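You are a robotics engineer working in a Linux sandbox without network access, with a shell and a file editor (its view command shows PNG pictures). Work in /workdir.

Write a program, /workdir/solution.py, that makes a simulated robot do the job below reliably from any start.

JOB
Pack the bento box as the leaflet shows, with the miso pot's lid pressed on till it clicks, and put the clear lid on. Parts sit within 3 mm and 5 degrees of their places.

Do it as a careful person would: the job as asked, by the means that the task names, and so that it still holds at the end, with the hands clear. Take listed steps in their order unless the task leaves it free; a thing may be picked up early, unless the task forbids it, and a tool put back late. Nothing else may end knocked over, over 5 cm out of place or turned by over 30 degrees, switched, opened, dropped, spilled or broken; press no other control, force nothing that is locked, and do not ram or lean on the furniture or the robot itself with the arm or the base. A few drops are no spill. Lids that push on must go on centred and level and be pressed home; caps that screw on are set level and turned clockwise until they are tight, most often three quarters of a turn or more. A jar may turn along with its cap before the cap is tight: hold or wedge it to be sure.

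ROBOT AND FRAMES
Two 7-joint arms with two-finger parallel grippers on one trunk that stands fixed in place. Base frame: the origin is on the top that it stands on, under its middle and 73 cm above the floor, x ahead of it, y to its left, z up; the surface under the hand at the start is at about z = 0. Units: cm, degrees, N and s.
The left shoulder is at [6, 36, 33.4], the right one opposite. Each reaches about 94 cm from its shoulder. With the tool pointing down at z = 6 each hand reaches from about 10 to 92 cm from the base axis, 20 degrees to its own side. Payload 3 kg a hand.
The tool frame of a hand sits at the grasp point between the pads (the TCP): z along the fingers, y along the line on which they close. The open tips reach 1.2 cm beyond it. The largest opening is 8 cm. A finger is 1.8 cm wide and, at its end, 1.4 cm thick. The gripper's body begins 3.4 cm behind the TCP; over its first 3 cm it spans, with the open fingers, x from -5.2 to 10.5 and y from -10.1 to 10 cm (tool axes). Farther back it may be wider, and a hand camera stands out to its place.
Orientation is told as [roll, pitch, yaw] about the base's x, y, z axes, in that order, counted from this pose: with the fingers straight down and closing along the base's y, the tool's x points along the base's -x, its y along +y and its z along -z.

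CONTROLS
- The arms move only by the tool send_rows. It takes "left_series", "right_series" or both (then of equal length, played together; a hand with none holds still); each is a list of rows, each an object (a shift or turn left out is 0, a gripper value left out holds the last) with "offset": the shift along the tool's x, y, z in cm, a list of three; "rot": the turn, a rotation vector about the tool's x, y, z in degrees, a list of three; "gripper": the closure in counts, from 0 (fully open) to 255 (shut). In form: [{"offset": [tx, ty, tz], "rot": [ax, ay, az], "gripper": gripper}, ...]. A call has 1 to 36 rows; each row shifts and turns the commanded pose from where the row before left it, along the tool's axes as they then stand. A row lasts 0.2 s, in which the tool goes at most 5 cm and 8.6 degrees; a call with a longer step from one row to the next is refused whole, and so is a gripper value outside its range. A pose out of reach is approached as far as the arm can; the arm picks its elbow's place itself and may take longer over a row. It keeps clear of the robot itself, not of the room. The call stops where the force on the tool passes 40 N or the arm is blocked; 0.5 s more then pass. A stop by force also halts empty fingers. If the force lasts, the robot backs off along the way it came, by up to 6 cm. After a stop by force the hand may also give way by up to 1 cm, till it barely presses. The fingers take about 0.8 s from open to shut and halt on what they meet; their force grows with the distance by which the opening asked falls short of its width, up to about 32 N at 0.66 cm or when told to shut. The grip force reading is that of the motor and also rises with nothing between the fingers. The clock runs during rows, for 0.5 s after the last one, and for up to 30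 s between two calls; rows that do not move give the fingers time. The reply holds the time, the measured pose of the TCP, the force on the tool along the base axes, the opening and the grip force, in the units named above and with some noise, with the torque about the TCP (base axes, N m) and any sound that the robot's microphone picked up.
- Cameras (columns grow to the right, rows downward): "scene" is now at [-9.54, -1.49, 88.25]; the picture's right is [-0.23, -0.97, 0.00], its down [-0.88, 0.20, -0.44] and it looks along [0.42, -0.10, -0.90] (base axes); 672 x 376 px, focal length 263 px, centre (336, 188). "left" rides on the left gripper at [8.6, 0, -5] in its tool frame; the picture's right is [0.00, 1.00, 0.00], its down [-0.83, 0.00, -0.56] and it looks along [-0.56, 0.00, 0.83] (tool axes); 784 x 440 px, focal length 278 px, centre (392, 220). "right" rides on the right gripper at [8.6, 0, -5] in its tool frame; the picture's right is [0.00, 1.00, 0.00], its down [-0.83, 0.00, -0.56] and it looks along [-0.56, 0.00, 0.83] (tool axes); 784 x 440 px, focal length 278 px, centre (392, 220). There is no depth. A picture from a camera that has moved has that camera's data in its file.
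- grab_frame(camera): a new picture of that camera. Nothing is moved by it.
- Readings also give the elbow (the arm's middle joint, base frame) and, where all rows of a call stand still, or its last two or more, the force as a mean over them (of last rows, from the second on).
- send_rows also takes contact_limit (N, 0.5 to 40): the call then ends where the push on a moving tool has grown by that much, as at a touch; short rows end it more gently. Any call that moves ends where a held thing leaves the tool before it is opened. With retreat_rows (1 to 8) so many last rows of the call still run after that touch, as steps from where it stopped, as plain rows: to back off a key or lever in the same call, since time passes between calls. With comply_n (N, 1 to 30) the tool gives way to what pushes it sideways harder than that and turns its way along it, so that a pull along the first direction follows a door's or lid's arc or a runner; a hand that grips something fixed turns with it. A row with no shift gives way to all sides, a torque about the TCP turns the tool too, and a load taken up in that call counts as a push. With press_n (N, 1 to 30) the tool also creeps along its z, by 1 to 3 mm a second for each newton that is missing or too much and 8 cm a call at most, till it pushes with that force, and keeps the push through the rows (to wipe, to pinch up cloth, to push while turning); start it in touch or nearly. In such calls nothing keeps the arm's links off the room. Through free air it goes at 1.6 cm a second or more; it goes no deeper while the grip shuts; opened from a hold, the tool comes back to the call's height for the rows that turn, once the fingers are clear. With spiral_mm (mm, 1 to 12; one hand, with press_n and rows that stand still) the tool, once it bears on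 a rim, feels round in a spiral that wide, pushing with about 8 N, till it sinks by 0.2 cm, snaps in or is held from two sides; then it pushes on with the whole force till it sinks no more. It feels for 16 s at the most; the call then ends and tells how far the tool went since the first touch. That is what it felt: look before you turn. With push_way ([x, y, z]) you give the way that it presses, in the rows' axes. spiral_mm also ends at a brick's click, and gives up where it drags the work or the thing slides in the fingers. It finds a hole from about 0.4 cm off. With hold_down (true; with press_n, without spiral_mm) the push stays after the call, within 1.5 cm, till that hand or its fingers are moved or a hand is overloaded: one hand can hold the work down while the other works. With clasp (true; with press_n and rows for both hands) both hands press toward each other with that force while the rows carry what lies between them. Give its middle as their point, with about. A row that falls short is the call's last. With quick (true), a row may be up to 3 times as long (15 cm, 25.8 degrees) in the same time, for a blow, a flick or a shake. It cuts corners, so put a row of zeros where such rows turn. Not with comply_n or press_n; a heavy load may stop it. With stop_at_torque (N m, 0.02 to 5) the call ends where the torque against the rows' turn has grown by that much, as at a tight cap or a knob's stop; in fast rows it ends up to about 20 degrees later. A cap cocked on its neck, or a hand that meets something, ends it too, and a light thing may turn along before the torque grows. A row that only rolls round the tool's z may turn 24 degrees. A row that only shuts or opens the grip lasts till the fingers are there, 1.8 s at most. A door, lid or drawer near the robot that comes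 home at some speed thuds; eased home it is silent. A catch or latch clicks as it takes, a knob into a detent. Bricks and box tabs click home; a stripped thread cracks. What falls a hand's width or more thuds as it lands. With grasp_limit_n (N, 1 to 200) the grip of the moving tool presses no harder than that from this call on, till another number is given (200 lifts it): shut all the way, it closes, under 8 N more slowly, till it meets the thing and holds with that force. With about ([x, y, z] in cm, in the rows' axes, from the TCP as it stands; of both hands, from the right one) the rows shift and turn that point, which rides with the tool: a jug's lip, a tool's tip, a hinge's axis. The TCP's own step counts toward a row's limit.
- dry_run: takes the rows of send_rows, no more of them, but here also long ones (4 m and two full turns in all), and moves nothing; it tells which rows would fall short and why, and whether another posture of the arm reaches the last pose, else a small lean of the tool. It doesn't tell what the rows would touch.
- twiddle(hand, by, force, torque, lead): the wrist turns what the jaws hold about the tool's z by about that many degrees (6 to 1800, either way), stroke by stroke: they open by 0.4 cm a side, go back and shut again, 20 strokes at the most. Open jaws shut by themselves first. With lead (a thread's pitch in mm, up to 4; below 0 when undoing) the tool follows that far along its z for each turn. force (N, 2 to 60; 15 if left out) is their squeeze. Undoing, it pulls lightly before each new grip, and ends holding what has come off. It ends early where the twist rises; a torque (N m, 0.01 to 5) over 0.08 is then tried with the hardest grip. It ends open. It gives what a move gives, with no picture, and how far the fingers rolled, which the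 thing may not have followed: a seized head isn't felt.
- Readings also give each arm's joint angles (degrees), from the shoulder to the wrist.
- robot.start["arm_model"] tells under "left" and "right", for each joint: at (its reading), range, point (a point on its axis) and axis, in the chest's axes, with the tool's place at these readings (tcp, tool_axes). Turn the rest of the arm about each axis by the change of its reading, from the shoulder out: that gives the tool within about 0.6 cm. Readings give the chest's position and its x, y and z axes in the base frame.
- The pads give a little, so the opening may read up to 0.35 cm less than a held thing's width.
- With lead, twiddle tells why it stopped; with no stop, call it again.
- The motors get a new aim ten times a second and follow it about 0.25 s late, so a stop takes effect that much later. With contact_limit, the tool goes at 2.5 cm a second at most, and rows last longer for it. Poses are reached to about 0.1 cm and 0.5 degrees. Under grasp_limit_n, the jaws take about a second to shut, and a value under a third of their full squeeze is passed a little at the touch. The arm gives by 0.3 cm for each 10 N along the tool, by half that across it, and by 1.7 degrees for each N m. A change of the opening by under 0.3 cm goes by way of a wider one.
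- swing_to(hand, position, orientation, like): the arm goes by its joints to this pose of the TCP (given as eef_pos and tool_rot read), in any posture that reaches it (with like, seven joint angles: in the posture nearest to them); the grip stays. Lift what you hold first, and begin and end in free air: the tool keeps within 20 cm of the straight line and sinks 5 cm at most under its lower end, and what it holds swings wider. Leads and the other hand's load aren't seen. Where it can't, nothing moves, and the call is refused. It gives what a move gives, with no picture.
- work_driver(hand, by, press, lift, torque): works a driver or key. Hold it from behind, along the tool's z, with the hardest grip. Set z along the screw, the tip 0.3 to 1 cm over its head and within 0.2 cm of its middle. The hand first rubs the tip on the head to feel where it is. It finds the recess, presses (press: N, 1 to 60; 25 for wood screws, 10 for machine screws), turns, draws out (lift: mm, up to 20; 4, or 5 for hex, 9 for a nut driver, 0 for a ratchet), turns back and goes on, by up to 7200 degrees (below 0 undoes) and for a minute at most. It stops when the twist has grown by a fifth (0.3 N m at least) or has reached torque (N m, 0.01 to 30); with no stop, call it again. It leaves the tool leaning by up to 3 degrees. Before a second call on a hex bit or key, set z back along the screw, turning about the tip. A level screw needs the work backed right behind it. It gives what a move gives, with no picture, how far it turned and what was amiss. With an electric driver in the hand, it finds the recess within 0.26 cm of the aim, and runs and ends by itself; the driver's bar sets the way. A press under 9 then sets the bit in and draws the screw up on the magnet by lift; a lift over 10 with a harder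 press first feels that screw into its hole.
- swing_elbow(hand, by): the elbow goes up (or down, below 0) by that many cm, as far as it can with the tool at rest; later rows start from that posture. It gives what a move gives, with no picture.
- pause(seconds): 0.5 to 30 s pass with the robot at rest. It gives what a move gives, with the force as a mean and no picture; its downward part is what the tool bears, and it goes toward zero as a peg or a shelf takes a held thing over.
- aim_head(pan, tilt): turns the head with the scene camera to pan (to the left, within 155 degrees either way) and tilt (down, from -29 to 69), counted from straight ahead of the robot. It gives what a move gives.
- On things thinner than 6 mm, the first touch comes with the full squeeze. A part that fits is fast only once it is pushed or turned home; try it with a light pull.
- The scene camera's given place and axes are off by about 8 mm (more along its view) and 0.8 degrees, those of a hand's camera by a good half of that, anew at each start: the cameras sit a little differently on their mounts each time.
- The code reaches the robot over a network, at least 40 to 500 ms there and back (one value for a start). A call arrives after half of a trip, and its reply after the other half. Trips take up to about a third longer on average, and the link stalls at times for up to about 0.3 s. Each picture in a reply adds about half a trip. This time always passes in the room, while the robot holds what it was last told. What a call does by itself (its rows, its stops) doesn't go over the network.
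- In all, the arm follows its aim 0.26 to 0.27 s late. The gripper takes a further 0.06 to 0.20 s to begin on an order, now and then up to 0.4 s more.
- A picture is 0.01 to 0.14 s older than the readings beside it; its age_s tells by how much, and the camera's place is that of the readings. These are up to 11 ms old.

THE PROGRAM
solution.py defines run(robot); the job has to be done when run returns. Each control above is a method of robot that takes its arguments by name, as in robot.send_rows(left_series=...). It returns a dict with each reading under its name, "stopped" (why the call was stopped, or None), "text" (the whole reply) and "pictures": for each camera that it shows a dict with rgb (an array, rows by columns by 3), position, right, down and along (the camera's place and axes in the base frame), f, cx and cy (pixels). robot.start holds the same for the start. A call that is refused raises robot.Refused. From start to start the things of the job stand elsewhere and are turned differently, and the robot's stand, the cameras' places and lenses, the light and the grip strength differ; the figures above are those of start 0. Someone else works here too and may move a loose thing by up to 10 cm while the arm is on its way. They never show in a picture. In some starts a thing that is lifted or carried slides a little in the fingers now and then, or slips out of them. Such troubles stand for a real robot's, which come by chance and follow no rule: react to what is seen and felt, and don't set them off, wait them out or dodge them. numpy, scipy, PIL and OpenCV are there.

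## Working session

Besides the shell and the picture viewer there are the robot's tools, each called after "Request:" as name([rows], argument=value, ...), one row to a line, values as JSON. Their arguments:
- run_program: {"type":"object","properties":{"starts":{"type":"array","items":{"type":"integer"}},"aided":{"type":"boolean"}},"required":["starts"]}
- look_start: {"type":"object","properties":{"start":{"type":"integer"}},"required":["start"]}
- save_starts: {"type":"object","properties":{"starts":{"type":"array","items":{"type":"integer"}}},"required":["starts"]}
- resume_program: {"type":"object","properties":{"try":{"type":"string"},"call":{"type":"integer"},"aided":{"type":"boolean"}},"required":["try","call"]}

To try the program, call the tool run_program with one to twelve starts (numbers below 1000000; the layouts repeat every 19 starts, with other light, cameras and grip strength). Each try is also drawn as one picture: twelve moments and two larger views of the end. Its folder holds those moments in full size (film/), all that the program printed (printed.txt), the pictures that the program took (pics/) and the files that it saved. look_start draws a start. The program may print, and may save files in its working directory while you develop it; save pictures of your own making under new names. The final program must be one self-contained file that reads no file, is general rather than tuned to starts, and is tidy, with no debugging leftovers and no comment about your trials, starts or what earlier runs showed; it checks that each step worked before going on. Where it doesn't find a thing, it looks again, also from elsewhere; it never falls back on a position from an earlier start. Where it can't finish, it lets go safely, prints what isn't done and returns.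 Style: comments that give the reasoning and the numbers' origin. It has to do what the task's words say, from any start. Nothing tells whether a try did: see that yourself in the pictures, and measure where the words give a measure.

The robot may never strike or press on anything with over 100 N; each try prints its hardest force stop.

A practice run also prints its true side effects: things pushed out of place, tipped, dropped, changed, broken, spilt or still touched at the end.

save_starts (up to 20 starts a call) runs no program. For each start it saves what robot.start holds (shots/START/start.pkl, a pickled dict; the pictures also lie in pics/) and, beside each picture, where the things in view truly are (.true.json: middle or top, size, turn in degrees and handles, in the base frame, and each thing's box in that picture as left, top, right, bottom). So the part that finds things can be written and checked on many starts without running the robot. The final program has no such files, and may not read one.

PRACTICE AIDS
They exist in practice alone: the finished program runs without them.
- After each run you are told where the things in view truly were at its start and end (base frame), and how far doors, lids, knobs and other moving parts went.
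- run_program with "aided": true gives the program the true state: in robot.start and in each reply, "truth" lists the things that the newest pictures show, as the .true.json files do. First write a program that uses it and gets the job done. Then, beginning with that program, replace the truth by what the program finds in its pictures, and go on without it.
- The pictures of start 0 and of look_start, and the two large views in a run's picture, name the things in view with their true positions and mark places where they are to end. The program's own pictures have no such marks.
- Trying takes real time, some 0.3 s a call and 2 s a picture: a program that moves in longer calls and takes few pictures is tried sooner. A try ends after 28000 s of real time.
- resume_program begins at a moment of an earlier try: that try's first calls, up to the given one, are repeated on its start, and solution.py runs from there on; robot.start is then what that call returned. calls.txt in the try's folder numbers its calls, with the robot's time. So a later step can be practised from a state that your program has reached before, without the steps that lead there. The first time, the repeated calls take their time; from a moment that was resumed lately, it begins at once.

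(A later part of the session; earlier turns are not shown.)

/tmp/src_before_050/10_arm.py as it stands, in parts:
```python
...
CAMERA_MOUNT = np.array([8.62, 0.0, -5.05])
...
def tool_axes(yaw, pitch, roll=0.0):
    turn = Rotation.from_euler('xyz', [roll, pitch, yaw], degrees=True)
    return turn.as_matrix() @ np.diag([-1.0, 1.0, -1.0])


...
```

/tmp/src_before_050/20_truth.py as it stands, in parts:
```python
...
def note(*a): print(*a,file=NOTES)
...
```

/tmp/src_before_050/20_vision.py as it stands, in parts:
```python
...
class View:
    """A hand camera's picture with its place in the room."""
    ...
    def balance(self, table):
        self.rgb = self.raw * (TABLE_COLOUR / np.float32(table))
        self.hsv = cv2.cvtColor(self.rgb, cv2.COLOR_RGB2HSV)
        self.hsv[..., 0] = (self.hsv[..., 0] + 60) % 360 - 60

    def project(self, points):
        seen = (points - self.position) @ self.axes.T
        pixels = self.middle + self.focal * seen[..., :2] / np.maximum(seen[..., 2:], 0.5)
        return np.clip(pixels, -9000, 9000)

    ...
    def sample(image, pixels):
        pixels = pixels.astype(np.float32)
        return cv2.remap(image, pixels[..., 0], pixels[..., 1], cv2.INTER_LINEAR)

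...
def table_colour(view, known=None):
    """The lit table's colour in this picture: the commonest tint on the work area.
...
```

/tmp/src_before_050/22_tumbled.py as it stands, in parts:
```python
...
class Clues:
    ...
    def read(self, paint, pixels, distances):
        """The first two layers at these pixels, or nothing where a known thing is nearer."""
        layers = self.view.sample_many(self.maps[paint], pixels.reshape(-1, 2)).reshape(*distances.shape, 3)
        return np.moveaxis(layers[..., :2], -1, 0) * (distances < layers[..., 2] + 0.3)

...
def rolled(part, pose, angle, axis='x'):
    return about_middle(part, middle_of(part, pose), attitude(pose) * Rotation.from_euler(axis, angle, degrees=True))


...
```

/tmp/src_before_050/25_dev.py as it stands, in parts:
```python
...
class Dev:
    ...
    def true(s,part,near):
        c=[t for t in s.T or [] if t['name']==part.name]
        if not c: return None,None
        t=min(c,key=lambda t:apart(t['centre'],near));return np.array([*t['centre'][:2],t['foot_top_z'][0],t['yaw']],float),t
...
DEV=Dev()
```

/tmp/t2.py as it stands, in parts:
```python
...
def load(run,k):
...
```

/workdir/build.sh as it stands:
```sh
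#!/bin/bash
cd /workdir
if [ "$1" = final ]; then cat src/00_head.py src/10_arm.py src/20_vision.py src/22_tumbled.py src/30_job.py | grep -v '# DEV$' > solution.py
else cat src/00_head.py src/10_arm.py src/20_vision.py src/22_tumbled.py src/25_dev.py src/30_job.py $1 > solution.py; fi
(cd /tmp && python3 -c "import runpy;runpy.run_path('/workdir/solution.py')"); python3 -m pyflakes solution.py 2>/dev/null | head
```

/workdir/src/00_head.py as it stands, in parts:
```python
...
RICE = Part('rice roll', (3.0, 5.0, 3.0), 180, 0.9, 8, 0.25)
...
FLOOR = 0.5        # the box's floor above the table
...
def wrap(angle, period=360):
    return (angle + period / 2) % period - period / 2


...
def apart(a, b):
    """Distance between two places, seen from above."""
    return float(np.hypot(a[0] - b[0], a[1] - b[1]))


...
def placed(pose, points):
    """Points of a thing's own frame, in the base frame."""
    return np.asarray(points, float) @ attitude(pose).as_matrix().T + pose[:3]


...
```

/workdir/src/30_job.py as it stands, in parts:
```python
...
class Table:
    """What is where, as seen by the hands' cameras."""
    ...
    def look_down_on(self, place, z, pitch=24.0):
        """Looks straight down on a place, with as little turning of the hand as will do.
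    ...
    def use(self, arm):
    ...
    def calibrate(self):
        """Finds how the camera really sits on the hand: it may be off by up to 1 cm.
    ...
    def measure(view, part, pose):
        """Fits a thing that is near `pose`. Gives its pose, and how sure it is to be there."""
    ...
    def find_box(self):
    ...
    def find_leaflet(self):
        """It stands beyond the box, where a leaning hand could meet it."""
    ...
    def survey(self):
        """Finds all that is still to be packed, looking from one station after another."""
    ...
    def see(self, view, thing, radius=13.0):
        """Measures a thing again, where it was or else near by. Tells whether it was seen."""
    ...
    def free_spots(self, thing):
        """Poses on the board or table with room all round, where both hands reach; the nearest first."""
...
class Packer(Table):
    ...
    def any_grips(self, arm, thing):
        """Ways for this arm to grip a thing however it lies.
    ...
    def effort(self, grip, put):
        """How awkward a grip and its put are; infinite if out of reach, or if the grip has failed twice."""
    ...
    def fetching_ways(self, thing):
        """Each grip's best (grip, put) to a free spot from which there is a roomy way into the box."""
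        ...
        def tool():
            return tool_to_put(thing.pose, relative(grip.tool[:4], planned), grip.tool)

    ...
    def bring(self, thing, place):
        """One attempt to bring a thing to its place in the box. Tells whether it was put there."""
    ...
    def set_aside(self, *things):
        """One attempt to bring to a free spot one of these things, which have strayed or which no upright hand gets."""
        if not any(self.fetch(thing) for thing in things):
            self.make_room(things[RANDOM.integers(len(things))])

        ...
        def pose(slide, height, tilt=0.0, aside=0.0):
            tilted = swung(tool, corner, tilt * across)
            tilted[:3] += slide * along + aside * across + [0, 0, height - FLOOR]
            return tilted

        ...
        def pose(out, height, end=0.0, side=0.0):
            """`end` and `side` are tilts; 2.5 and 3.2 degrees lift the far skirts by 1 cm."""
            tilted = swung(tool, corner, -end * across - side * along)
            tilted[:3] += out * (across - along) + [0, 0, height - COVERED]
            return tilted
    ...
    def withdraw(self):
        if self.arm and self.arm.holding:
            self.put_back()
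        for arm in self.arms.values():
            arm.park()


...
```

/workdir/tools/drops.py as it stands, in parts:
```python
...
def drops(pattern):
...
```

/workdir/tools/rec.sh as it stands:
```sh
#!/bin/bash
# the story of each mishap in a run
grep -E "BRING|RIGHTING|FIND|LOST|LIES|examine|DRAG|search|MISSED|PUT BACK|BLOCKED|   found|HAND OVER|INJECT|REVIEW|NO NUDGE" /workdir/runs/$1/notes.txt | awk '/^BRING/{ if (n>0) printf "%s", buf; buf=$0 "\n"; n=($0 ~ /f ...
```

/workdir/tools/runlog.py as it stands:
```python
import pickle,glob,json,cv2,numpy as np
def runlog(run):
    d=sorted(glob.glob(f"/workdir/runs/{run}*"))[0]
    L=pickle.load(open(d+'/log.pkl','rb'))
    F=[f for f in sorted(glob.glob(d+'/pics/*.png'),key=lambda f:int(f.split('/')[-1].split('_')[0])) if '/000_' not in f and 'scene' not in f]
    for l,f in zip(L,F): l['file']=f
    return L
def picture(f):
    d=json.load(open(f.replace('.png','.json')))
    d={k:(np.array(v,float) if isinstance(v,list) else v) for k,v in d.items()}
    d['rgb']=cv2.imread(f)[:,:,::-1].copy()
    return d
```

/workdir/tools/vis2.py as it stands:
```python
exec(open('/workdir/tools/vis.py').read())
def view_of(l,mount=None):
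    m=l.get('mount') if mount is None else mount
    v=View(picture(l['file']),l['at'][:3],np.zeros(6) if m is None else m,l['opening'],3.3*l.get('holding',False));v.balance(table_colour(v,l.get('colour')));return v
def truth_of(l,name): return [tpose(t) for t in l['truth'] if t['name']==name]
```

```bash
cd /workdir; cat > tools/exp_rice.py <<'E'


def run(robot):
    robot = DEV.wrap(robot)
    P = Packer(robot); out = []
    P.use(P.arms['right']); P.find_box(); P.calibrate(); P.find_leaflet(); P.survey()
    rolls = [t for t in P.things if t.part is RICE]
    def shot(thing, tag, z=13.5):
        view = P.look_down_on(thing.pose, z, 10)
        seen = P.see(view, thing, 2.0)
        out.append(dict(tag=tag, k=rolls.index(thing), side=P.arm.side, rgb=view.rgb.astype(np.float16), clear=view.clear > 0, position=view.position, axes=view.axes, focal=view.focal,
                        middle=view.middle, pose=thing.pose.copy(), seen=seen, truth=DEV.true(RICE, thing.pose)[1], at=P.arm.at))
        pickle.dump(out, open('rice.pkl', 'wb'))
    try:
        for t in rolls: shot(t, 'first')
        t = min(rolls, key=lambda t: t.pose[1])
        for k in range(4):
            t.pose = rolled(RICE, t.pose, 90 if k == 0 else way, 'y'); way = 90
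            for _ in range(4):
                P.set_aside(t)
                if not t.tumbled: break
            if t.tumbled: break
            shot(t, 'rolled')
        t = max(rolls, key=lambda t: t.pose[0] if t.fallen is False else -99)
        P.bring(t, np.array([-6.0, 4.5, FLOOR, 0]))
        shot(t, 'box')
        P.use(P.arms['left'])
        for t in rolls: shot(t, 'left')
    except Exception:
        note(traceback.format_exc())
    P.withdraw()
E
./build.sh tools/exp_rice.py
```

```text
(no output)
```

Request:
run_program(starts=[122,123,128,133], aided=true)

```text
start 122: the program ran to its end; ended at 359 s after 183 calls; force stops 0; side effects: none; picture: runs/051_start122/film.png
truly, at the start (base frame, cm): bento box middle [27.6, -3.3, 2.4], turned -88.0 degrees; long divider middle [50.1, -37.2, 2.9], turned -87.0 degrees; short divider middle [46.5, -37.4, 2.9], turned -87.0 degrees; rice roll middle [38.2, 29.8, 2.3], turned -99.0 degrees; rice roll middle [37.2, 23.4, 2.3], turned -99.0 degrees; rice roll middle [36.2, 17.0, 2.3], turned -99.0 degrees; omelette slice middle [29.1, 24.7, 2.0], turned -99.0 degrees; omelette slice middle [28.1, 18.3, 2.0], turned -99.0 degrees; sushi roll middle [21.9, 25.8, 2.1], turned -99.0 degrees; sushi roll middle [20.8, 19.4, 2.1], turned -99.0 degrees; cherry tomato middle [22.9, 32.4, 2.1], turned -99.0 degrees; meatball middle [30.1, 31.3, 2.2], turned -99.0 degrees; green side cup middle [42.8, 7.2, 1.0], turned -77.0 degrees; orange side cup middle [42.9, -1.3, 1.0], turned -112.0 degrees; miso pot middle [48.7, -10.6, 1.3], turned -73.0 degrees; bento lid middle [30.0, -35.8, 1.7], turned -99.0 degrees
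truly, at the end (base frame, cm): bento box middle [27.6, -3.3, 2.4], turned -88.0 degrees; long divider middle [50.1, -37.2, 2.9], turned -87.0 degrees; short divider middle [46.5, -37.4, 2.9], turned -87.0 degrees; rice roll middle [31.8, 2.8, 2.0], turned -88.0 degrees; rice roll middle [37.3, 23.5, 2.3], turned -99.0 degrees; rice roll middle [38.1, 15.7, 2.3], turned -84.0 degrees; omelette slice middle [29.1, 24.7, 2.0], turned -99.0 degrees; omelette slice middle [28.2, 18.3, 2.0], turned -99.0 degrees; sushi roll middle [21.9, 25.8, 2.1], turned -99.0 degrees; sushi roll middle [21.0, 19.4, 2.1], turned -99.0 degrees; cherry tomato middle [22.9, 32.4, 2.1], turned -99.0 degrees; meatball middle [30.1, 31.4, 2.2], turned -99.0 degrees; green side cup middle [42.8, 7.2, 1.0], turned -77.0 degrees; orange side cup middle [42.9, -1.3, 1.0], turned -112.0 degrees; miso pot middle [48.7, -10.6, 1.3], turned -73.0 degrees; bento lid middle [30.0, -35.8, 1.7], turned -99.0 degrees

start 123: the program ran to its end; ended at 351 s after 207 calls; force stops 0; side effects: none; picture: runs/051_start123/film.png
truly, at the start (base frame, cm): bento box middle [29.4, -3.2, 2.4], turned -100.0 degrees; long divider middle [47.9, -37.8, 2.9], turned -64.0 degrees; short divider middle [44.7, -39.4, 2.9], turned -64.0 degrees; rice roll middle [41.3, 33.1, 2.3], turned -89.0 degrees; rice roll middle [41.4, 26.6, 2.3], turned -89.0 degrees; rice roll middle [41.5, 20.1, 2.3], turned -89.0 degrees; omelette slice middle [33.2, 26.5, 2.0], turned -89.0 degrees; omelette slice middle [33.3, 20.0, 2.0], turned -89.0 degrees; sushi roll middle [25.9, 26.4, 2.1], turned -89.0 degrees; sushi roll middle [26.0, 19.9, 2.1], turned -89.0 degrees; cherry tomato middle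 [25.8, 33.1, 2.1], turned -89.0 degrees; meatball middle [33.1, 33.2, 2.2], turned -89.0 degrees; green side cup middle [47.0, 7.6, 1.0], turned -98.0 degrees; orange side cup middle [49.1, -1.9, 1.0], turned -93.0 degrees; miso pot middle [47.6, -7.8, 1.3], turned -94.0 degrees; bento lid middle [24.2, -33.9, 1.7], turned -93.0 degrees
truly, at the end (base frame, cm): bento box middle [29.4, -3.2, 2.4], turned -100.0 degrees; long divider middle [47.9, -37.8, 2.9], turned -64.0 degrees; short divider middle [44.7, -39.4, 2.9], turned -64.0 degrees; rice roll middle [35.0, 2.0, 2.0], turned -100.0 degrees; rice roll middle [41.4, 26.6, 2.3], turned -89.0 degrees; rice roll middle [17.9, 18.8, 1.5], turned 80.0 degrees; omelette slice middle [33.2, 26.5, 2.0], turned -89.0 degrees; omelette slice middle [33.3, 20.0, 2.0], turned -89.0 degrees; sushi roll middle [25.9, 26.4, 2.1], turned -89.0 degrees; sushi roll middle [26.0, 19.9, 2.1], turned -89.0 degrees; cherry tomato middle [25.8, 33.1, 2.1], turned -89.0 degrees; meatball middle [33.1, 33.2, 2.2], turned -89.0 degrees; green side cup middle [47.0, 7.6, 1.0], turned -98.0 degrees; orange side cup middle [49.1, -1.9, 1.0], turned -93.0 degrees; miso pot middle [47.6, -7.8, 1.3], turned -94.0 degrees; bento lid middle [24.2, -33.9, 1.7], turned -93.0 degrees

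start 128: the program ran to its end; ended at 377 s after 186 calls; force stops 0; side effects: none; picture: runs/051_start128/film.png
truly, at the start (base frame, cm): bento box middle [25.6, -3.5, 2.4], turned -83.0 degrees; long divider middle [48.9, -34.9, 2.9], turned -91.0 degrees; short divider middle [45.3, -34.9, 2.9], turned -91.0 degrees; rice roll middle [35.3, 32.6, 2.3], turned -95.0 degrees; rice roll middle [34.8, 26.1, 2.3], turned -95.0 degrees; rice roll middle [34.2, 19.6, 2.3], turned -95.0 degrees; omelette slice middle [26.6, 26.8, 2.0], turned -95.0 degrees; omelette slice middle [26.0, 20.3, 2.0], turned -95.0 degrees; sushi roll middle [19.3, 27.5, 2.1], turned -95.0 degrees; sushi roll middle [18.8, 21.0, 2.1], turned -95.0 degrees; cherry tomato middle [19.9, 34.1, 2.1], turned -95.0 degrees; meatball middle [27.2, 33.5, 2.2], turned -95.0 degrees; green side cup middle [47.2, 7.0, 1.0], turned -108.0 degrees; orange side cup middle [45.4, -3.5, 1.0], turned -57.0 degrees; miso pot middle [40.6, -10.5, 1.3], turned -101.0 degrees; bento lid middle [26.8, -37.4, 1.7], turned -115.0 degrees
truly, at the end (base frame, cm): bento box middle [25.7, -3.4, 2.4], turned -83.0 degrees; long divider middle [48.9, -34.9, 2.9], turned -91.0 degrees; short divider middle [45.3, -34.9, 2.9], turned -91.0 degrees; rice roll middle [29.5, 3.0, 2.0], turned -83.0 degrees; rice roll middle [34.8, 26.2, 2.3], turned -95.0 degrees; rice roll middle [39.4, 8.0, 1.5], turned -128.0 degrees; omelette slice middle [26.6, 26.9, 2.0], turned -95.0 degrees; omelette slice middle [26.1, 20.4, 2.0], turned -95.0 degrees; sushi roll middle [19.4, 27.5, 2.1], turned -95.0 degrees; sushi roll middle [18.8, 21.0, 2.1], turned -95.0 degrees; cherry tomato middle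 [19.9, 34.1, 2.1], turned -95.0 degrees; meatball middle [27.2, 33.5, 2.2], turned -95.0 degrees; green side cup middle [47.2, 7.0, 1.0], turned -108.0 degrees; orange side cup middle [45.4, -3.5, 1.0], turned -57.0 degrees; miso pot middle [40.6, -10.5, 1.3], turned -101.0 degrees; bento lid middle [26.8, -37.4, 1.7], turned -115.0 degrees

start 133: the program ran to its end; ended at 413 s after 221 calls; force stops 0; side effects: none; picture: runs/051_start133/film.png
truly, at the start (base frame, cm): bento box middle [30.8, -8.9, 2.4], turned -89.0 degrees; long divider middle [47.5, -44.8, 2.9], turned -118.0 degrees; short divider middle [44.4, -43.1, 2.9], turned -118.0 degrees; rice roll middle [29.2, 25.2, 2.3], turned -84.0 degrees; rice roll middle [29.9, 18.7, 2.3], turned -84.0 degrees; rice roll middle [30.7, 12.2, 2.3], turned -84.0 degrees; omelette slice middle [21.8, 17.8, 2.0], turned -84.0 degrees; omelette slice middle [22.5, 11.3, 2.0], turned -84.0 degrees; sushi roll middle [14.5, 17.0, 2.1], turned -84.0 degrees; sushi roll middle [15.3, 10.5, 2.1], turned -84.0 degrees; cherry tomato middle [13.8, 23.6, 2.1], turned -84.0 degrees; meatball middle [21.0, 24.4, 2.2], turned -84.0 degrees; green side cup middle [41.4, 9.4, 1.0], turned -74.0 degrees; orange side cup middle [44.4, -5.3, 1.0], turned -86.0 degrees; miso pot middle [41.4, -25.3, 1.3], turned -78.0 degrees; bento lid middle [23.9, -36.9, 1.7], turned -93.0 degrees
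truly, at the end (base frame, cm): bento box middle [30.9, -8.9, 2.4], turned -89.0 degrees; long divider middle [47.5, -44.8, 2.9], turned -118.0 degrees; short divider middle [44.4, -43.1, 2.9], turned -118.0 degrees; rice roll middle [29.2, 25.2, 2.3], turned -84.0 degrees; rice roll middle [35.3, -2.8, 2.0], turned -89.0 degrees; rice roll middle [40.9, 28.1, 1.5], turned 136.0 degrees; omelette slice middle [21.8, 17.8, 2.0], turned -84.0 degrees; omelette slice middle [22.5, 11.3, 2.0], turned -84.0 degrees; sushi roll middle [14.5, 17.0, 2.1], turned -84.0 degrees; sushi roll middle [15.3, 10.5, 2.1], turned -84.0 degrees; cherry tomato middle [13.8, 23.6, 2.1], turned -84.0 degrees; meatball middle [21.0, 24.5, 2.2], turned -84.0 degrees; green side cup middle [41.4, 9.4, 1.0], turned -74.0 degrees; orange side cup middle [44.4, -5.3, 1.0], turned -86.0 degrees; miso pot middle [41.4, -25.3, 1.3], turned -78.0 degrees; bento lid middle [23.9, -36.9, 1.7], turned -93.0 degrees
```

```bash
cd /workdir; cat > /tmp/r1.py <<'P'
import pickle,numpy as np,cv2,glob
from scipy.spatial.transform import Rotation
def patch(e,res=0.04,xr=1.6,yr=2.6,flip=False):
    x,y=np.mgrid[-xr:xr+1e-6:res,-yr:yr+1e-6:res]
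    p=e['pose'];a=np.radians(p[3]+180*flip);c,s=np.cos(a),np.sin(a)
    P=np.stack([p[0]+c*x-s*y,p[1]+s*x+c*y,0*x+p[2]+2.9],-1)
    q=(P-e['position'])@e['axes'].T;px=(e['middle']+e['focal']*q[...,:2]/q[...,2:]).astype(np.float32)
    return cv2.remap(e['rgb'].astype(np.float32),px[...,0],px[...,1],cv2.INTER_LINEAR)
if __name__=='__main__':
    rows=[]
    for d in sorted(glob.glob('/workdir/runs/051*')):
        E=pickle.load(open(d+'/rice.pkl','rb'));ims=[]
        for e in E:
            t=e['truth'];flip=abs((e['pose'][3]-t['yaw']+180)%360-180)>90
            im=np.clip(patch(e,flip=flip)*200,0,255).astype(np.uint8)[...,::-1].copy()
            im=cv2.resize(im,None,fx=1.3,fy=1.3)
            cv2.putText(im,'%s%d t%d'%(e['tag'][0],e['k'],t['tilt']),(60,55),0,.4,(0,255,255),1);ims.append(im)
            print(d[-3:],e['tag'],e['k'],e['seen'],e['pose'].round(1),t['yaw'],t['tilt'],e['position'].round(1))
        while len(ims)<11: ims.append(ims[0]*0)
        rows.append(np.vstack(ims[:11]))
    cv2.imwrite('/workdir/view/m.png',np.hstack(rows))
P
python3 /tmp/r1.py
```

```text
122 first 0 True [ 37.2  23.4   0.8 -99.1] -99.0 0 [37.1 23.4 13.4]
122 first 1 True [ 36.2  17.    0.8 -99.1] -99.0 0 [36.  17.  13.6]
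122 first 2 True [ 38.2  29.8   0.8 -98.7] -99.0 0 [37.  28.1 13.3]
122 rolled 1 True [36.  16.5  0.8 92.2] -46.0 90 [36.  16.5 13.5]
122 rolled 1 True [38.1 15.8  0.8 92.2] -82.0 90 [38.1 15.8 13.6]
122 rolled 1 True [39.1 15.3  0.8 92.2] -5.0 90 [39.2 15.5 13.4]
122 rolled 1 True [38.1 15.7  0.8 92.3] -83.0 90 [38.  15.7 13.4]
122 box 2 True [ 31.9   2.8   0.5 -87.9] -88.0 0 [32.   3.  13.5]
122 left 0 True [ 37.2  23.5   0.8 -98.6] -99.0 0 [37.4 23.5 13. ]
122 left 1 True [38.1 15.7  0.8 92.1] -84.0 90 [38.3 15.7 12.9]
122 left 2 True [ 31.8   2.8   0.5 -87.9] -88.0 0 [31.9  3.  12.9]
123 first 0 True [ 41.4  20.1   0.8 -89.5] -89.0 0 [41.6 20.1 13.8]
123 first 1 True [ 41.3  26.6   0.8 -89.4] -89.0 0 [40.9 25.9 13.5]
123 first 2 True [ 41.4  33.1   0.8 -89.6] -89.0 0 [41.1 32.9 13.6]
123 rolled 0 True [  44.2  -17.6    0.  -144.3] 36.0 90 [ 44.8 -17.4  13.6]
123 rolled 0 True [17.9 20.5  0.  80.1] -100.0 180 [18.3 20.4 13.5]
123 rolled 0 True [ 40.2  19.8   0.8 125.3] -55.0 180 [40.1 20.4 13.6]
123 rolled 0 True [17.8 18.8 -0.  80.2] 80.0 90 [17.6 19.4 13.6]
123 box 2 True [  35.     1.9    0.5 -100.2] -100.0 0 [34.5  2.4 13.6]
123 left 0 True [17.9 18.8 -0.  80. ] 80.0 90 [17.7 19.5 13.6]
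123 left 1 True [ 41.4  26.6   0.8 -89.6] -89.0 0 [41.2 27.4 13.5]
123 left 2 True [  35.     2.     0.5 -100.1] -100.0 0 [34.8  2.7 13.6]
128 first 0 True [ 34.2  19.7   0.8 -95.1] -95.0 0 [34.9 19.4 12.1]
128 first 1 True [ 34.8  26.2   0.8 -95.2] -95.0 0 [35.4 25.9 12.2]
128 first 2 True [ 35.3  32.6   0.8 -95.3] -95.0 0 [34.5 32.8 12.2]
128 rolled 0 True [ 40.4  11.2  -0.  -82.3] 97.0 90 [40.7 12.  12.2]
128 rolled 0 True [41.9 19.3 -0.  54.2] -125.0 180 [41.3 19.7 12.1]
128 rolled 0 True [ 41.9  14.2  -0.  -82. ] 98.0 90 [42.2 14.8 12.3]
128 rolled 0 True [  39.4    8.    -0.  -128.5] -128.0 0 [40.   8.2 12. ]
128 box 2 True [ 29.5   3.    0.5 -83.9] -83.0 0 [29.5  3.7 11.9]
128 left 0 True [  39.3    8.    -0.  -128.1] -128.0 0 [39.2  8.  13.2]
128 left 1 True [ 34.8  26.2   0.8 -95.1] -95.0 0 [34.7 25.9 13.1]
128 left 2 True [ 29.4   3.    0.5 -83.4] -83.0 0 [29.5  2.9 13.3]
133 first 0 True [ 30.6  12.3   0.8 -83.6] -84.0 0 [30.5 11.9 12.8]
133 first 1 True [ 29.9  18.7   0.8 -83.7] -84.0 0 [29.7 18.4 12.9]
133 first 2 True [ 29.2  25.2   0.8 -84. ] -84.0 0 [29.1 24.9 12.9]
133 rolled 0 True [39.1 20.4 -0.  90.9] -89.0 0 [39.5 20.8 12.9]
133 rolled 0 True [39.1 26.4  0.  91.8] -89.0 90 [39.  26.2 13.2]
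133 rolled 0 True [40.6 33.9 -0.  91.1] 91.0 180 [40.5 34.1 13.2]
133 rolled 0 True [ 41.   28.1  -0.  136.8] 136.0 90 [40.9 28.  13.2]
133 box 1 True [ 35.3  -2.8   0.5 -88.9] -89.0 0 [35.3 -2.9 13.2]
133 left 0 True [ 41.   28.2  -0.  136.6] 136.0 90 [40.8 27.9 13.3]
133 left 1 True [ 35.3  -2.7   0.5 -88.7] -89.0 0 [35.3 -3.3 13.2]
133 left 2 True [ 29.3  25.3   0.8 -83.7] -84.0 0 [29.2 24.9 13.2]
```

View /workdir/view/m.png

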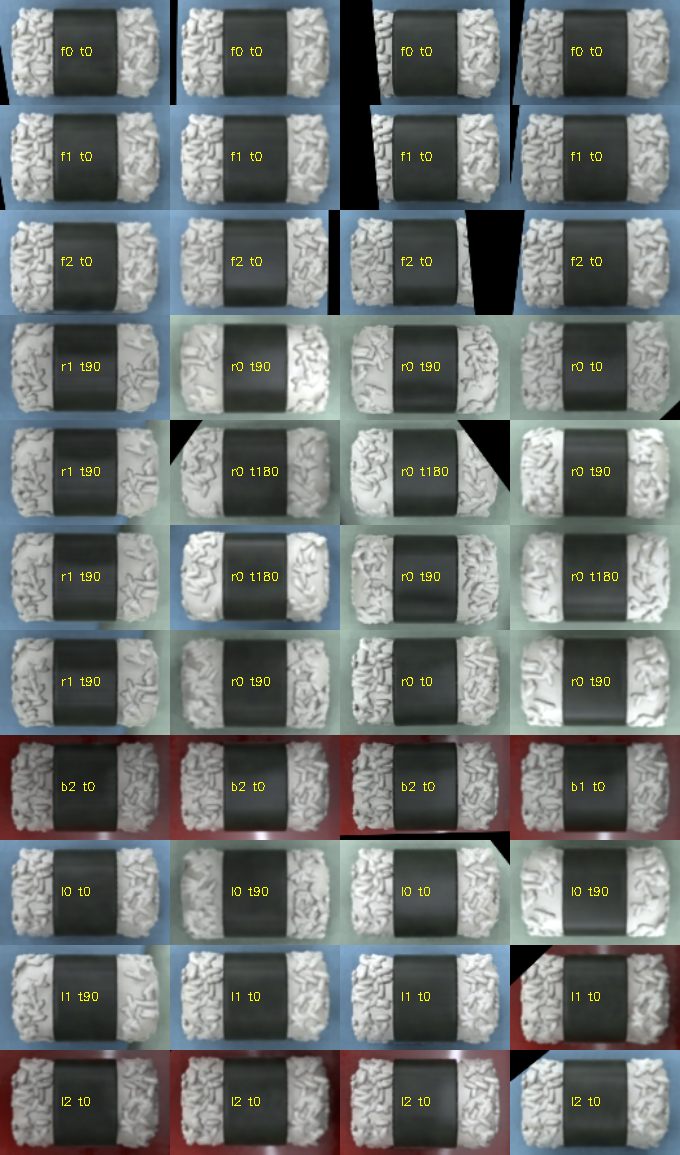

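```bash
cd /workdir; cat > /tmp/r2.py <<'P'
import sys;sys.path.insert(0,'/tmp')
from r1 import *
def feat(e,flip,kind):
    a=patch(e,flip=flip).sum(2);ok=a>0.01;a=np.log(a+0.01)
    if kind=='bh': f=cv2.GaussianBlur(cv2.morphologyEx(a,cv2.MORPH_BLACKHAT,cv2.getStructuringElement(cv2.MORPH_ELLIPSE,(7,7))),(0,0),1.0)
    elif kind=='bh0': f=cv2.morphologyEx(a,cv2.MORPH_BLACKHAT,cv2.getStructuringElement(cv2.MORPH_ELLIPSE,(7,7)))
    else: f=cv2.GaussianBlur(a,(0,0),1.0)-cv2.GaussianBlur(a,(0,0),3)
    return f,ok[12:68,8:122].all()
def score(a,b):
    return np.mean([cv2.matchTemplate(b[18-5:63+5,lo-4:hi+4],a[18:63,lo:hi],cv2.TM_CCOEFF_NORMED).max() for lo,hi in ((13,35),(96,118))])
for kind in ('bh','bh0','hp'):
    out={0:[],90:[],180:[]}
    for d in sorted(glob.glob('/workdir/runs/051*')):
        E=pickle.load(open(d+'/rice.pkl','rb'))
        F=[[feat(e,f,kind) for f in (0,1)] for e in E]
        for i,r in enumerate(E):
            if r['truth']['tilt'] or not F[i][0][1]: continue
            for j,e in enumerate(E):
                if j!=i and F[j][0][1]: out[e['truth']['tilt']].append(max(score(F[i][0][0],f[0]) for f in F[j]))
    for k,v in out.items(): print(kind,k,len(v),np.percentile(v,[0,5,50,95,100]).round(2))
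P
python3 /tmp/r2.py; tools/rec.sh 051_start122 | head -0; grep -h "RIGHTING\|LIES\|MISSED\|LOST" runs/051_start*/notes.txt | sed -E 's/ +/ /g' | cut -c1-170
```

```text
bh 0 86 [0.75 0.79 0.84 0.9  0.93]
bh 90 67 [0.18 0.21 0.25 0.32 0.34]
bh 180 9 [0.18 0.2  0.25 0.27 0.27]
bh0 0 86 [0.7  0.76 0.82 0.89 0.91]
bh0 90 67 [0.13 0.15 0.19 0.25 0.28]
bh0 180 9 [0.13 0.15 0.19 0.21 0.21]
hp 0 86 [0.67 0.71 0.85 0.91 0.93]
hp 90 67 [0.17 0.18 0.22 0.3  0.32]
hp 180 9 [0.26 0.26 0.28 0.34 0.36]
RIGHTING rice roll right [ 36.18 16.89 2.59 80.9 -15. 0. ] 6.60 put [43.49 13.64 2.01 92.2 27.5 0. ] end tilt 48
 LIES [ 43.39 14.49 0.5 90.93 -38.13 3.68] tilt 38
RIGHTING rice roll right [43.49 13.58 1.58 92.79 -8.18 2.93] 6.60 put [36. 16.46 2.26 92.21 24. 0. ] end tilt 6
 LIES [36.02 16.5 0.8 92.26] tilt 0
 LIES [38.07 15.78 0.8 92.19] tilt 0
 LIES [39.06 15.28 0.8 92.37] tilt 0
 LIES [38.08 15.68 0.8 91.77] tilt 0
RIGHTING rice roll left [ 41.44 20.19 2.24 -89.52 50. 0. ] 6.00 put [ 43.48 -18.02 1.56 -144.88 -17.5 0. ] end tilt 23
 LIES [ 44.15 -17.55 0. -144.35] tilt 0
RIGHTING rice roll left [ 43.59 -17.99 3. 35.71 -25. 0. ] 6.60 put [ 17.79 19.76 2.69 -99.85 49.5 0. ] end tilt 15
 LIES [17.88 20.53 0. 80.05] tilt 0
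RIGHTING rice roll left [ 17.88 20.33 1.75 -99.92 35. 0. ] 6.60 put [ 40.62 19.33 2.57 -54.88 44. 0. ] end tilt 81
 LIES [ 40.19 19.77 0.8 125.42] tilt 0
RIGHTING rice roll left [ 40.16 19.86 2.57 -54.73 -25. 0. ] 6.60 put [ 17.96 19.29 1.87 -99.87 44. 0. ] end tilt 21
 LIES [17.9 18.8 -0. 80. ] tilt 0
RIGHTING rice roll right [ 34.17 19.32 3.29 84.89 -20. 0. ] 6.60 put [40.4 11.29 2.33 97.2 49.5 0. ] end tilt 21
 LIES [ 40.45 11.16 -0. -82.52] tilt 0
RIGHTING rice roll right [ 40.51 10.49 3. 97.71 -25. 0. ] 6.60 put [ 41.23 18.51 2.69 232.28 49.5 0. ] end tilt 16
 LIES [41.85 19.25 -0. 54.28] tilt 0
RIGHTING rice roll right [ 42.07 19.49 2.04 234.22 -25. 0. ] 6.60 put [41.95 13.91 2.08 97.2 44. 0. ] end tilt 21
 LIES [ 41.97 14.17 -0. -82.39] tilt 0
RIGHTING rice roll right [ 42.04 13.51 3. 98.02 -25. 0. ] 6.60 put [39.77 8.49 2.69 52.24 49.5 0. ] end tilt 16
 LIES [ 39.37 7.92 -0. -127.92] tilt 0
RIGHTING rice roll right [ 30.65 11.91 3.07 96.41 -25. -0. ] 6.60 put [38.99 15.39 2.49 91.11 27.5 0. ] end tilt 38
 LIES [38.98 13.86 0.49 90.71 39.07 1.84] tilt 39
RIGHTING rice roll right [39.02 14.79 1.55 89.78 9.08 1.45] 6.60 put [ 39. 21.03 1.51 91.11 -15. 0. ] end tilt 15
 LIES [39.11 20.46 -0. 91.15] tilt 0
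RIGHTING rice roll left [ 39.11 20.84 2.24 -89.07 -30. 0. ] 6.60 put [ 39.01 26.41 2.23 -88.87 44. 0. ] end tilt 16
 LIES [39.1 26.37 0. 91.98] tilt 0
RIGHTING rice roll left [ 39.1 26.52 1.76 -88.21 -30. 0. ] 6.60 put [ 40.5 34.29 1.84 -88.77 44. 0. ] end tilt 16
 LIES [40.62 33.92 -0. 91.21] tilt 0
RIGHTING rice roll left [ 40.6 34.04 1.76 -88.85 -30. 0. ] 6.60 put [ 40.65 28.36 1.84 -43.71 44. 0. ] end tilt 16
 LIES [ 40.96 28.16 -0. 136.64] tilt 0
```

```bash
cd /workdir; ls runs/051_start122/pics | sed -n 5,14p; cat runs/051_start122/pics/004_right.json | head -c 600; echo; sed -n 1,25p /tmp/s9.py; grep -n "DRAG\|   no \|NO NUDGE" runs/051_start122/notes.txt | cut -c1-200
```

```text
000_scene.json
000_scene.png
005_right.json
005_right.png
007_right.json
007_right.png
010_right.json
010_right.png
012_right.json
012_right.png

exec(open('/workdir/tools/drops.py').read())
import collections,pickle
def meas(v,part,pose):
    pose,a=fit(v,part,pose);return pose,a*min(likeness(v,part,pose),1)
def patch(v,pose):
    x,y=np.mgrid[-1.6:1.61:0.04,-2.6:2.61:0.04]
    face=placed(pose,np.stack([x,y,0*x+2.9],-1))
    return np.log(v.sample(v.rgb,v.project(face)).sum(2)+0.01),v.sample(v.clear,v.project(face))
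R={}
for d in sorted(glob.glob('/workdir/runs/039*')+glob.glob('/workdir/runs/04*')):
    r=os.path.basename(d)
    if not os.path.exists(d+'/log.pkl'): continue
    try: L=runlog(r)
    except Exception as e: continue
    refs=[];tests=[];i=0
    while i<len(L)-3:
        l=L[i];cam=l['at'][:3]+tool_axes(*l['at'][3:])@CAMERA_MOUNT
        if l['tag']=='sight' and len(refs)<3 and 'file' in l:
            for t in l['truth']:
                if t['name']=='rice roll' and apart(t['centre'],l['at'])<1 and t['tilt']<2:
                    v=view_of(l);p,s=meas(v,RICE,tpose(t));refs.append(patch(v,p))
        if all(L[i+k]['tag'].startswith(('look_round','round:')) for k in range(4)) and 'file' in L[i+3]:
            for t in l['truth']:
                if t['name']=='rice roll' and cam[2]<20 and apart(t['centre'],cam)<4.5 and (t['tilt']%90<3 or t['tilt']%90>87) and t['foot_top_z'][1]-t['foot_top_z'][0]<3.4 and len(tests)<6:
                    V=[view_of(L[i+k]) for k in range(4)]
68:   DRAG rice roll [36.03 16.52  2.3 ] [36.03 16.52  4.94 92.18  0.    0.  ] [ 2.07 -0.75] -102.61
83:   DRAG rice roll [38.07 15.77  2.3 ] [38.07 15.77  4.94 92.19  0.    0.  ] [ 1.13 -0.41] -2.49
97:   DRAG rice roll [39.1  15.29  2.3 ] [39.1  15.29  4.94 92.18  0.    0.  ] [-1.13  0.41] 6.06cat: runs/051_start122/pics/004_right.json: No such file or directory
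```

```bash
cd /workdir; sed -n 1,45p tools/drops.py; cat > /tmp/r3.py <<'P'
exec(open('/workdir/tools/drops.py').read())
def grains(v,pose):
    x,y=np.mgrid[-1.1:1.11:0.04,-2.25:2.26:0.04]
    px=v.project(placed(pose,np.stack([x,y,0*x+2.9],-1)))
    a=np.log(v.sample(v.rgb,px).sum(2)+0.01)
    return cv2.GaussianBlur(cv2.morphologyEx(a,cv2.MORPH_BLACKHAT,cv2.getStructuringElement(cv2.MORPH_ELLIPSE,(7,7))),(0,0),1.0),v.sample(v.clear,px).min()
def same(a,b):
    return max(np.mean([cv2.matchTemplate(c[:,e],a[:,e][5:-5,4:-4],cv2.TM_CCOEFF_NORMED).max() for e in (slice(0,30),slice(-30,None))]) for c in (b,b[::-1,::-1].copy()))
out={0:[],90:[],180:[]};odd=[]
for d in sorted(glob.glob('/workdir/runs/049*')+glob.glob('/workdir/runs/05[01]*')+glob.glob('/workdir/runs/045*')):
    r=os.path.basename(d)
    try: L=runlog(r)
    except Exception as e: continue
    F=[]
    for k,l in enumerate(L):
        cam=l['at'][:3]+tool_axes(*l['at'][3:])@CAMERA_MOUNT
        if 'file' not in l or l['holding'] or not 16<cam[2]<19.5: continue
        for t in l['truth']:
            if t['name']=='rice roll' and apart(t['centre'],cam)<2.5 and (t['tilt']%90<3 or t['tilt']%90>87) and t['foot_top_z'][1]-t['foot_top_z'][0]<3.4 and t['foot_top_z'][0]<1:
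                ps=[p for n,p in l['things'] if n=='rice roll' and apart(p,t['centre'])<1 and len(p)==4]
                v=view_of(l);best=max((Table.measure(v,RICE,np.r_[t['centre'][:2],t['foot_top_z'][0],y]) for y in ([t['yaw']] if t['tilt']%180<3 or t['tilt']>177 else range(0,180,20))),key=lambda e:e[1])
                g,c=grains(v,best[0])
                if best[1]>.4 and c>.5: F.append((k,round(t['tilt']/90)*90,g))
    for k,t,g in [f for f in F if f[1]==0][:4]:
        for k2,t2,g2 in F:
            if k2!=k:
                s=same(g,g2);out[t2].append(s)
                if (s>.45)!=(t2==0): odd.append((r,k,k2,t2,round(float(s),2)))
for k,v in out.items(): print(k,len(v),np.percentile(v,[0,1,5,50,95,100]).round(2))
print(odd[:30])
P
cd /workdir; time python3 /tmp/r3.py
```

```text
exec(open('/workdir/tools/vis2.py').read())
import glob,os
def drops(pattern):
    out=[]
    for d in sorted(glob.glob('/workdir/runs/'+pattern)):
        r=os.path.basename(d);L=runlog(r)
        for i,l in enumerate(L):
            if l['tag'].startswith('search:') and i+4<len(L) and L[i+4]['tag'].startswith('round:'):
                name=l['tag'][7:];known=[p for n,p in l['things'] if n==name]
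                c=[t for t in L[i+1]['truth'] if t['name']==name and all(apart(t['centre'],p)>1 for p in known)]
                cam=view_of(L[i+1]).position if 0 else L[i+1]['at'][:3]+tool_axes(*L[i+1]['at'][3:])@CAMERA_MOUNT
                t=min(c,key=lambda t:apart(t['centre'],cam)) if c else None
                out.append(dict(run=r,i=i,name=name,search=l,round=L[i+1:i+5],truth=t,spot=np.array(t['centre']) if t else np.r_[cam[:2],1]))
    return out
def crops(d,half=4.0,size=150,extra=None):
    ims=[]
    for l in d['round']:
        v=view_of(l);u=v.project(d['spot']);h=int(half*v.focal/np.linalg.norm(v.position-d['spot']));k=size/(2*h)
        im=np.clip(v.rgb*200,0,255).astype(np.uint8)[:,:,::-1]
        M=np.array([[k,0,size/2-k*u[0]],[0,k,size/2-k*u[1]]]);im=cv2.warpAffine(im,M,(size,size),flags=cv2.INTER_CUBIC)
        if extra is not None:
            for p in extra(v): cv2.circle(im,tuple(np.round(M@np.r_[p,1]).astype(int)),0,(255,0,255),-1)
        ims.append(im)
    im=np.hstack(ims)
    cv2.putText(im,'%s %d %s'%(d['run'][4:].replace('start',''),d['i'],'t%d'%d['truth']['tilt'] if d['truth'] else ''),(2,12),0,0.42,(0,255,255),1)
    return im
def sheet(ims,cols=2,name='view/a.png'):
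    ims=ims+[0*ims[0]]*(-len(ims)%cols)
    cv2.imwrite('/workdir/'+name,np.vstack([np.hstack(ims[i:i+cols]) for i in range(0,len(ims),cols)]))
def known_of(l):
    K=[Thing(BOX,l['box'])]
    for n,p in l['things']:
        part=PARTS[n];c=[t for t in l['truth'] if t['name']==n and apart(t['centre'],p)<1.5]
        if c and c[0]['tilt']<5: p=tpose(c[0])
        K.append(Thing(part,p))
    return K
def centre(part,pose): return placed(pose,[0,0,part.size[2]/2])
def mesh_px(v,part,pose):
    out=[]
    for rings,_ in SOLIDS[part]:
        P=rings.reshape(-1,3)
        if part.size[0]<10:
            Q,_=outline(v,pose,P);out.append(v.project(placed(pose,Q)));out.append(v.project(placed(pose,rings[-3])))
        else: out.append(v.project(placed(pose,P)))
    return np.vstack(out)Traceback (most recent call last):
  File "/tmp/r3.py", line 21, in <module>
    v=view_of(l);best=max((Table.measure(v,RICE,np.r_[t['centre'][:2],t['foot_top_z'][0],y]) for y in ([t['yaw']] if t['tilt']%180<3 or t['tilt']>177 else range(0,180,20))),key=lambda e:e[1])
                      ~~~^^^^^^^^^^^^^^^^^^^^^^^^^^^^^^^^^^^^^^^^^^^^^^^^^^^^^^^^^^^^^^^^^^^^^^^^^^^^^^^^^^^^^^^^^^^^^^^^^^^^^^^^^^^^^^^^^^^^^^^^^^^^^^^^^^^^^^^^^^^^^^^^^^^^^^^^^^^^^^^^^^^^^^
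  File "/tmp/r3.py", line 21, in <genexpr>
    v=view_of(l);best=max((Table.measure(v,RICE,np.r_[t['centre'][:2],t['foot_top_z'][0],y]) for y in ([t['yaw']] if t['tilt']%180<3 or t['tilt']>177 else range(0,180,20))),key=lambda e:e[1])
                           ^^^^^
NameError: name 'Table' is not defined

real	0m0.464s
user	0m0.576s
sys	0m0.057s
```

```bash
cd /workdir; head -30 tools/vis2.py; sed -i "1a def meas(v,part,pose):\n    pose,a=fit(v,part,pose);return pose,a*min(likeness(v,part,pose),1)" /tmp/r3.py; sed -i 's/Table.measure/meas/' /tmp/r3.py; time python3 /tmp/r3.py
```

```text
exec(open('/workdir/tools/vis.py').read())
def view_of(l,mount=None):
    m=l.get('mount') if mount is None else mount
    v=View(picture(l['file']),l['at'][:3],np.zeros(6) if m is None else m,l['opening'],3.3*l.get('holding',False));v.balance(table_colour(v,l.get('colour')));return v
def truth_of(l,name): return [tpose(t) for t in l['truth'] if t['name']==name]
0 1640 [0.44 0.52 0.58 0.71 0.8  0.86]
90 97 [0.13 0.14 0.17 0.24 0.31 0.35]
180 50 [0.17 0.17 0.18 0.22 0.29 0.31]
[('049_start127', 49, 72, 0, 0.44), ('049_start127', 49, 202, 0, 0.44)]
real	0m30.612s
user	0m28.247s
sys	0m0.841s
```

```bash
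cd /workdir; sed -n 58,70p runs/051_start122/notes.txt | cut -c1-160; cat > /tmp/t4.py <<'P'
import sys;sys.argv=['x']
exec(open('/tmp/t2.py').read().split("if __name__")[0])
P=load('051_start122',lambda L:[x for x in L if x['tag']=='shot'][3])
t=min((t for t in P.things if t.part is RICE),key=lambda t:t.pose[1]);print(t.pose,[(o.part.name,o.pose) for o in P.things if apart(o.pose,t.pose)<12])
up=t.pose.copy()
for way in (90,-90):
    t.pose=rolled(RICE,up,way,'y')
    for a in P.arms.values():
        G=list(P.any_grips(a,t));print(way,a.side,len(G),[(g.tool[3:].round(),round(g.flaw)) for g in G][:12])
P
python3 /tmp/t4.py
```

```text
   [pic 22 call 72 t 149 look_round]
   [pic 23 call 74 t 151 look_round]
   [pic 24 call 76 t 154 look_round]
   [pic 25 call 78 t 157 look_round]
   see rice roll [ 37.25  23.47   0.8  -98.3 ] 0.96 err [ 0.05 -0.03  0.    0.7 ]
   examine rice roll 0.78 [35.98 16.56  2.12] [-88.46   6.31  -2.95] tilt 7 true [36.0, 16.5, 2.3] yaw -46 tilt 90
   LIES [36.02 16.5   0.8  92.26] tilt 0
   [pic 26 call 80 t 163 shot]
   see rice roll [36.03 16.52  0.8  92.24] 1.00 err [  0.03   0.02  -0.   -41.76] tilt 90
   [pic 27 call 82 t 168 free_spots]
   DRAG rice roll [36.03 16.52  2.3 ] [36.03 16.52  4.94 92.18  0.    0.  ] [ 2.07 -0.75] -102.61
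 [ 2.04 -0.84  0.07  0.12  0.    0.  ]
   FIND rice roll
[36.02 16.5   0.8  92.26] [('green side cup', array([ 42.79,   7.34,   0.  , -90.  ])), ('omelette slice', array([ 27.95,  18.25,   0.8 , -98.82])), ('omelette slice', array([  28.95,   24.73,    0.8 , -102.45])), ('rice roll', array([ 37.25,  23.47,   0.8 , -98.3 ])), ('rice roll', array([36.02, 16.5 ,  0.8 , 92.26]))]
90 right 45 [(array([ 92., -20.,   0.]), 55), (array([ 92., -15.,  -0.]), 16), (array([ 92., -10.,  -0.]), 0), (array([92., -5.,  0.]), 0), (array([92.,  0.,  0.]), 7), (array([92.,  5.,  0.]), 8), (array([92., 10.,  0.]), 5), (array([92., 15., -0.]), 7), (array([92., 20.,  0.]), 5), (array([92., 25., -0.]), 21), (array([92., 30.,  0.]), 22), (array([92., 35.,  0.]), 40)]
90 left 45 [(array([-88., -25.,   0.]), 59), (array([-88., -20.,   0.]), 18), (array([-88., -15.,   0.]), 6), (array([-88., -10.,  -0.]), 0), (array([-88.,  -5.,   0.]), 8), (array([-88.,   0.,   0.]), 7), (array([-88.,   5.,   0.]), 2), (array([-88.,  10.,   0.]), 8), (array([-88.,  15.,   0.]), 0), (array([-88.,  20.,   0.]), 6), (array([-88.,  25.,  -0.]), 28), (array([-88.,  30.,   0.]), 54)]
-90 right 45 [(array([ 92., -20.,   0.]), 58), (array([ 92., -15.,   0.]), 23), (array([ 92., -10.,  -0.]), 0), (array([92., -5.,  0.]), 8), (array([92.,  0.,  0.]), 9), (array([92.,  5., -0.]), 9), (array([92., 10.,  0.]), 1), (array([92., 15.,  0.]), 9), (array([92., 20.,  0.]), 8), (array([92., 25., -0.]), 20), (array([92., 30.,  0.]), 18), (array([92., 35.,  0.]), 43)]
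-90 left 45 [(array([-88., -25.,   0.]), 55), (array([-88., -20.,   0.]), 23), (array([-88., -15.,  -0.]), 6), (array([-88., -10.,  -0.]), 9), (array([-88.,  -5.,  -0.]), 3), (array([-88.,   0.,   0.]), 5), (array([-88.,   5.,   0.]), 5), (array([-88.,  10.,   0.]), 8), (array([-88.,  15.,   0.]), 1), (array([-88.,  20.,  -0.]), 7), (array([-88.,  25.,  -0.]), 35), (array([-88.,  30.,  -0.]), 50)]
```

```bash
cd /workdir; cat tools/vis.py | head -30; cat >> /tmp/t2.py <<'P'
P
cat > /tmp/t5.py <<'P'
import sys,json;sys.argv=['x']
exec(open('/tmp/t2.py').read().split("if __name__")[0])
from PIL import Image
def view_at(run,k):
    run='/workdir/runs/'+run;L=pickle.load(open(run+'/log.pkl','rb'));l=L[k]
    fs=sorted((f for f in glob.glob(run+'/pics/*.png') if not os.path.basename(f).startswith('000')),key=lambda f:int(os.path.basename(f).split('_')[0]))
    f=fs[k];j=json.load(open(f[:-3]+'json'));j['rgb']=np.array(Image.open(f).convert('RGB'))
    v=View(j,l['at'][:3],l['mount'],l['opening']);v.balance(table_colour(v,l['colour']));return v,f
if __name__=='__main__':
  for k in (27,):
    P=load('051_start122',k);v,f=view_at('051_start122',k);print(f)
    t=min((t for t in P.things if t.part is RICE),key=lambda t:t.pose[1])
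    P.look_from=lambda *a,**k:v
    S=P.free_spots(t);print(len(S),np.array(S)[:,:3].tolist())
    W=P.fetching_ways(t);print(len(W),[(w[0].arm.side,round(P.effort(*w)) if P.effort(*w)<1e9 else None) for w in W])
    im=cv2.imread(f)
    for s in S: cv2.circle(im,tuple(v.project(s[:3]).astype(int)),3,(0,0,255),-1)
    cv2.imwrite('/workdir/view/m.png',im)
P
python3 /tmp/t5.py
```

```text
import sys,time;sys.path.insert(0,'/workdir/tools')
for f in ('00_head','10_arm','20_vision','22_tumbled'): exec(open(f'/workdir/src/{f}.py').read())
from runlog import *;from mont import mont
np.set_printoptions(suppress=True,precision=2,linewidth=200)
PARTS={p.name:p for p in LOOKS}
def tpose(t):
    p=PARTS[t['name']];y=t['yaw']
    if p.period==180: y=-90+wrap(y+90,180)
    return np.array([*t['centre'][:2],t['foot_top_z'][0],y],float)
def load(run,verbose=False):
    L=runlog(run);tab={};M={}
    for l in L:
        v=View(picture(l['file']),np.zeros(6),l['opening']);tab[l['side']]=table_colour(v,tab.get(l['side']));v.balance(tab[l['side']]);l['view']=v
    for side in tab:
        C=[l for l in L if l['side']==side and l['tag']=='calib'][:5]
        box=[tpose(t) for t in C[0]['truth'] if t['name']=='bento box'][0]
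        t0=time.time();m,b,q=calibrate([l['view'] for l in C],box)
        if verbose: print(run,side,'mount',m,'box err',b-box,'q %.2f'%q,'t %.1f'%(time.time()-t0),tab[side])
        for l in L:
            if l['side']==side: l['view'].remount(m);l['box']=b
    return L
def show(v,items,crop=None,scale=1):
    im=np.clip(v.rgb*200*(0.6+0.4*v.clear[...,None]),0,255).astype(np.uint8)[:,:,::-1]
    im=cv2.resize(im,None,fx=scale,fy=scale,interpolation=cv2.INTER_CUBIC)
    for part,pose in items:
        for paint,body in LOOKS[part].bodies:
            P,_=outline(v,pose,body)
            for u in (v.project(placed(pose,P))+.5)*scale-.5: cv2.circle(im,tuple(np.round(u).astype(int)),0,(0,255,255),-1)
        e=find_edges(v,pose,LOOKS[part].bodies,0.15)
        for u in (e.pixels+.5)*scale-.5: cv2.circle(im,tuple(np.round(u).astype(int)),0,(255,0,255),-1)
/workdir/runs/051_start122/pics/104_right.png
11 [[42.0, -9.0, 0.0], [43.5, -9.0, 0.0], [42.0, -10.5, 0.0], [43.5, -10.5, 0.0], [42.0, -12.0, 0.0], [43.5, -12.0, 0.0], [42.0, -13.5, 0.0], [43.5, -13.5, 0.0], [42.0, -15.0, 0.0], [43.5, -15.0, 0.0], [42.0, -16.5, 0.0]]
0 []
```

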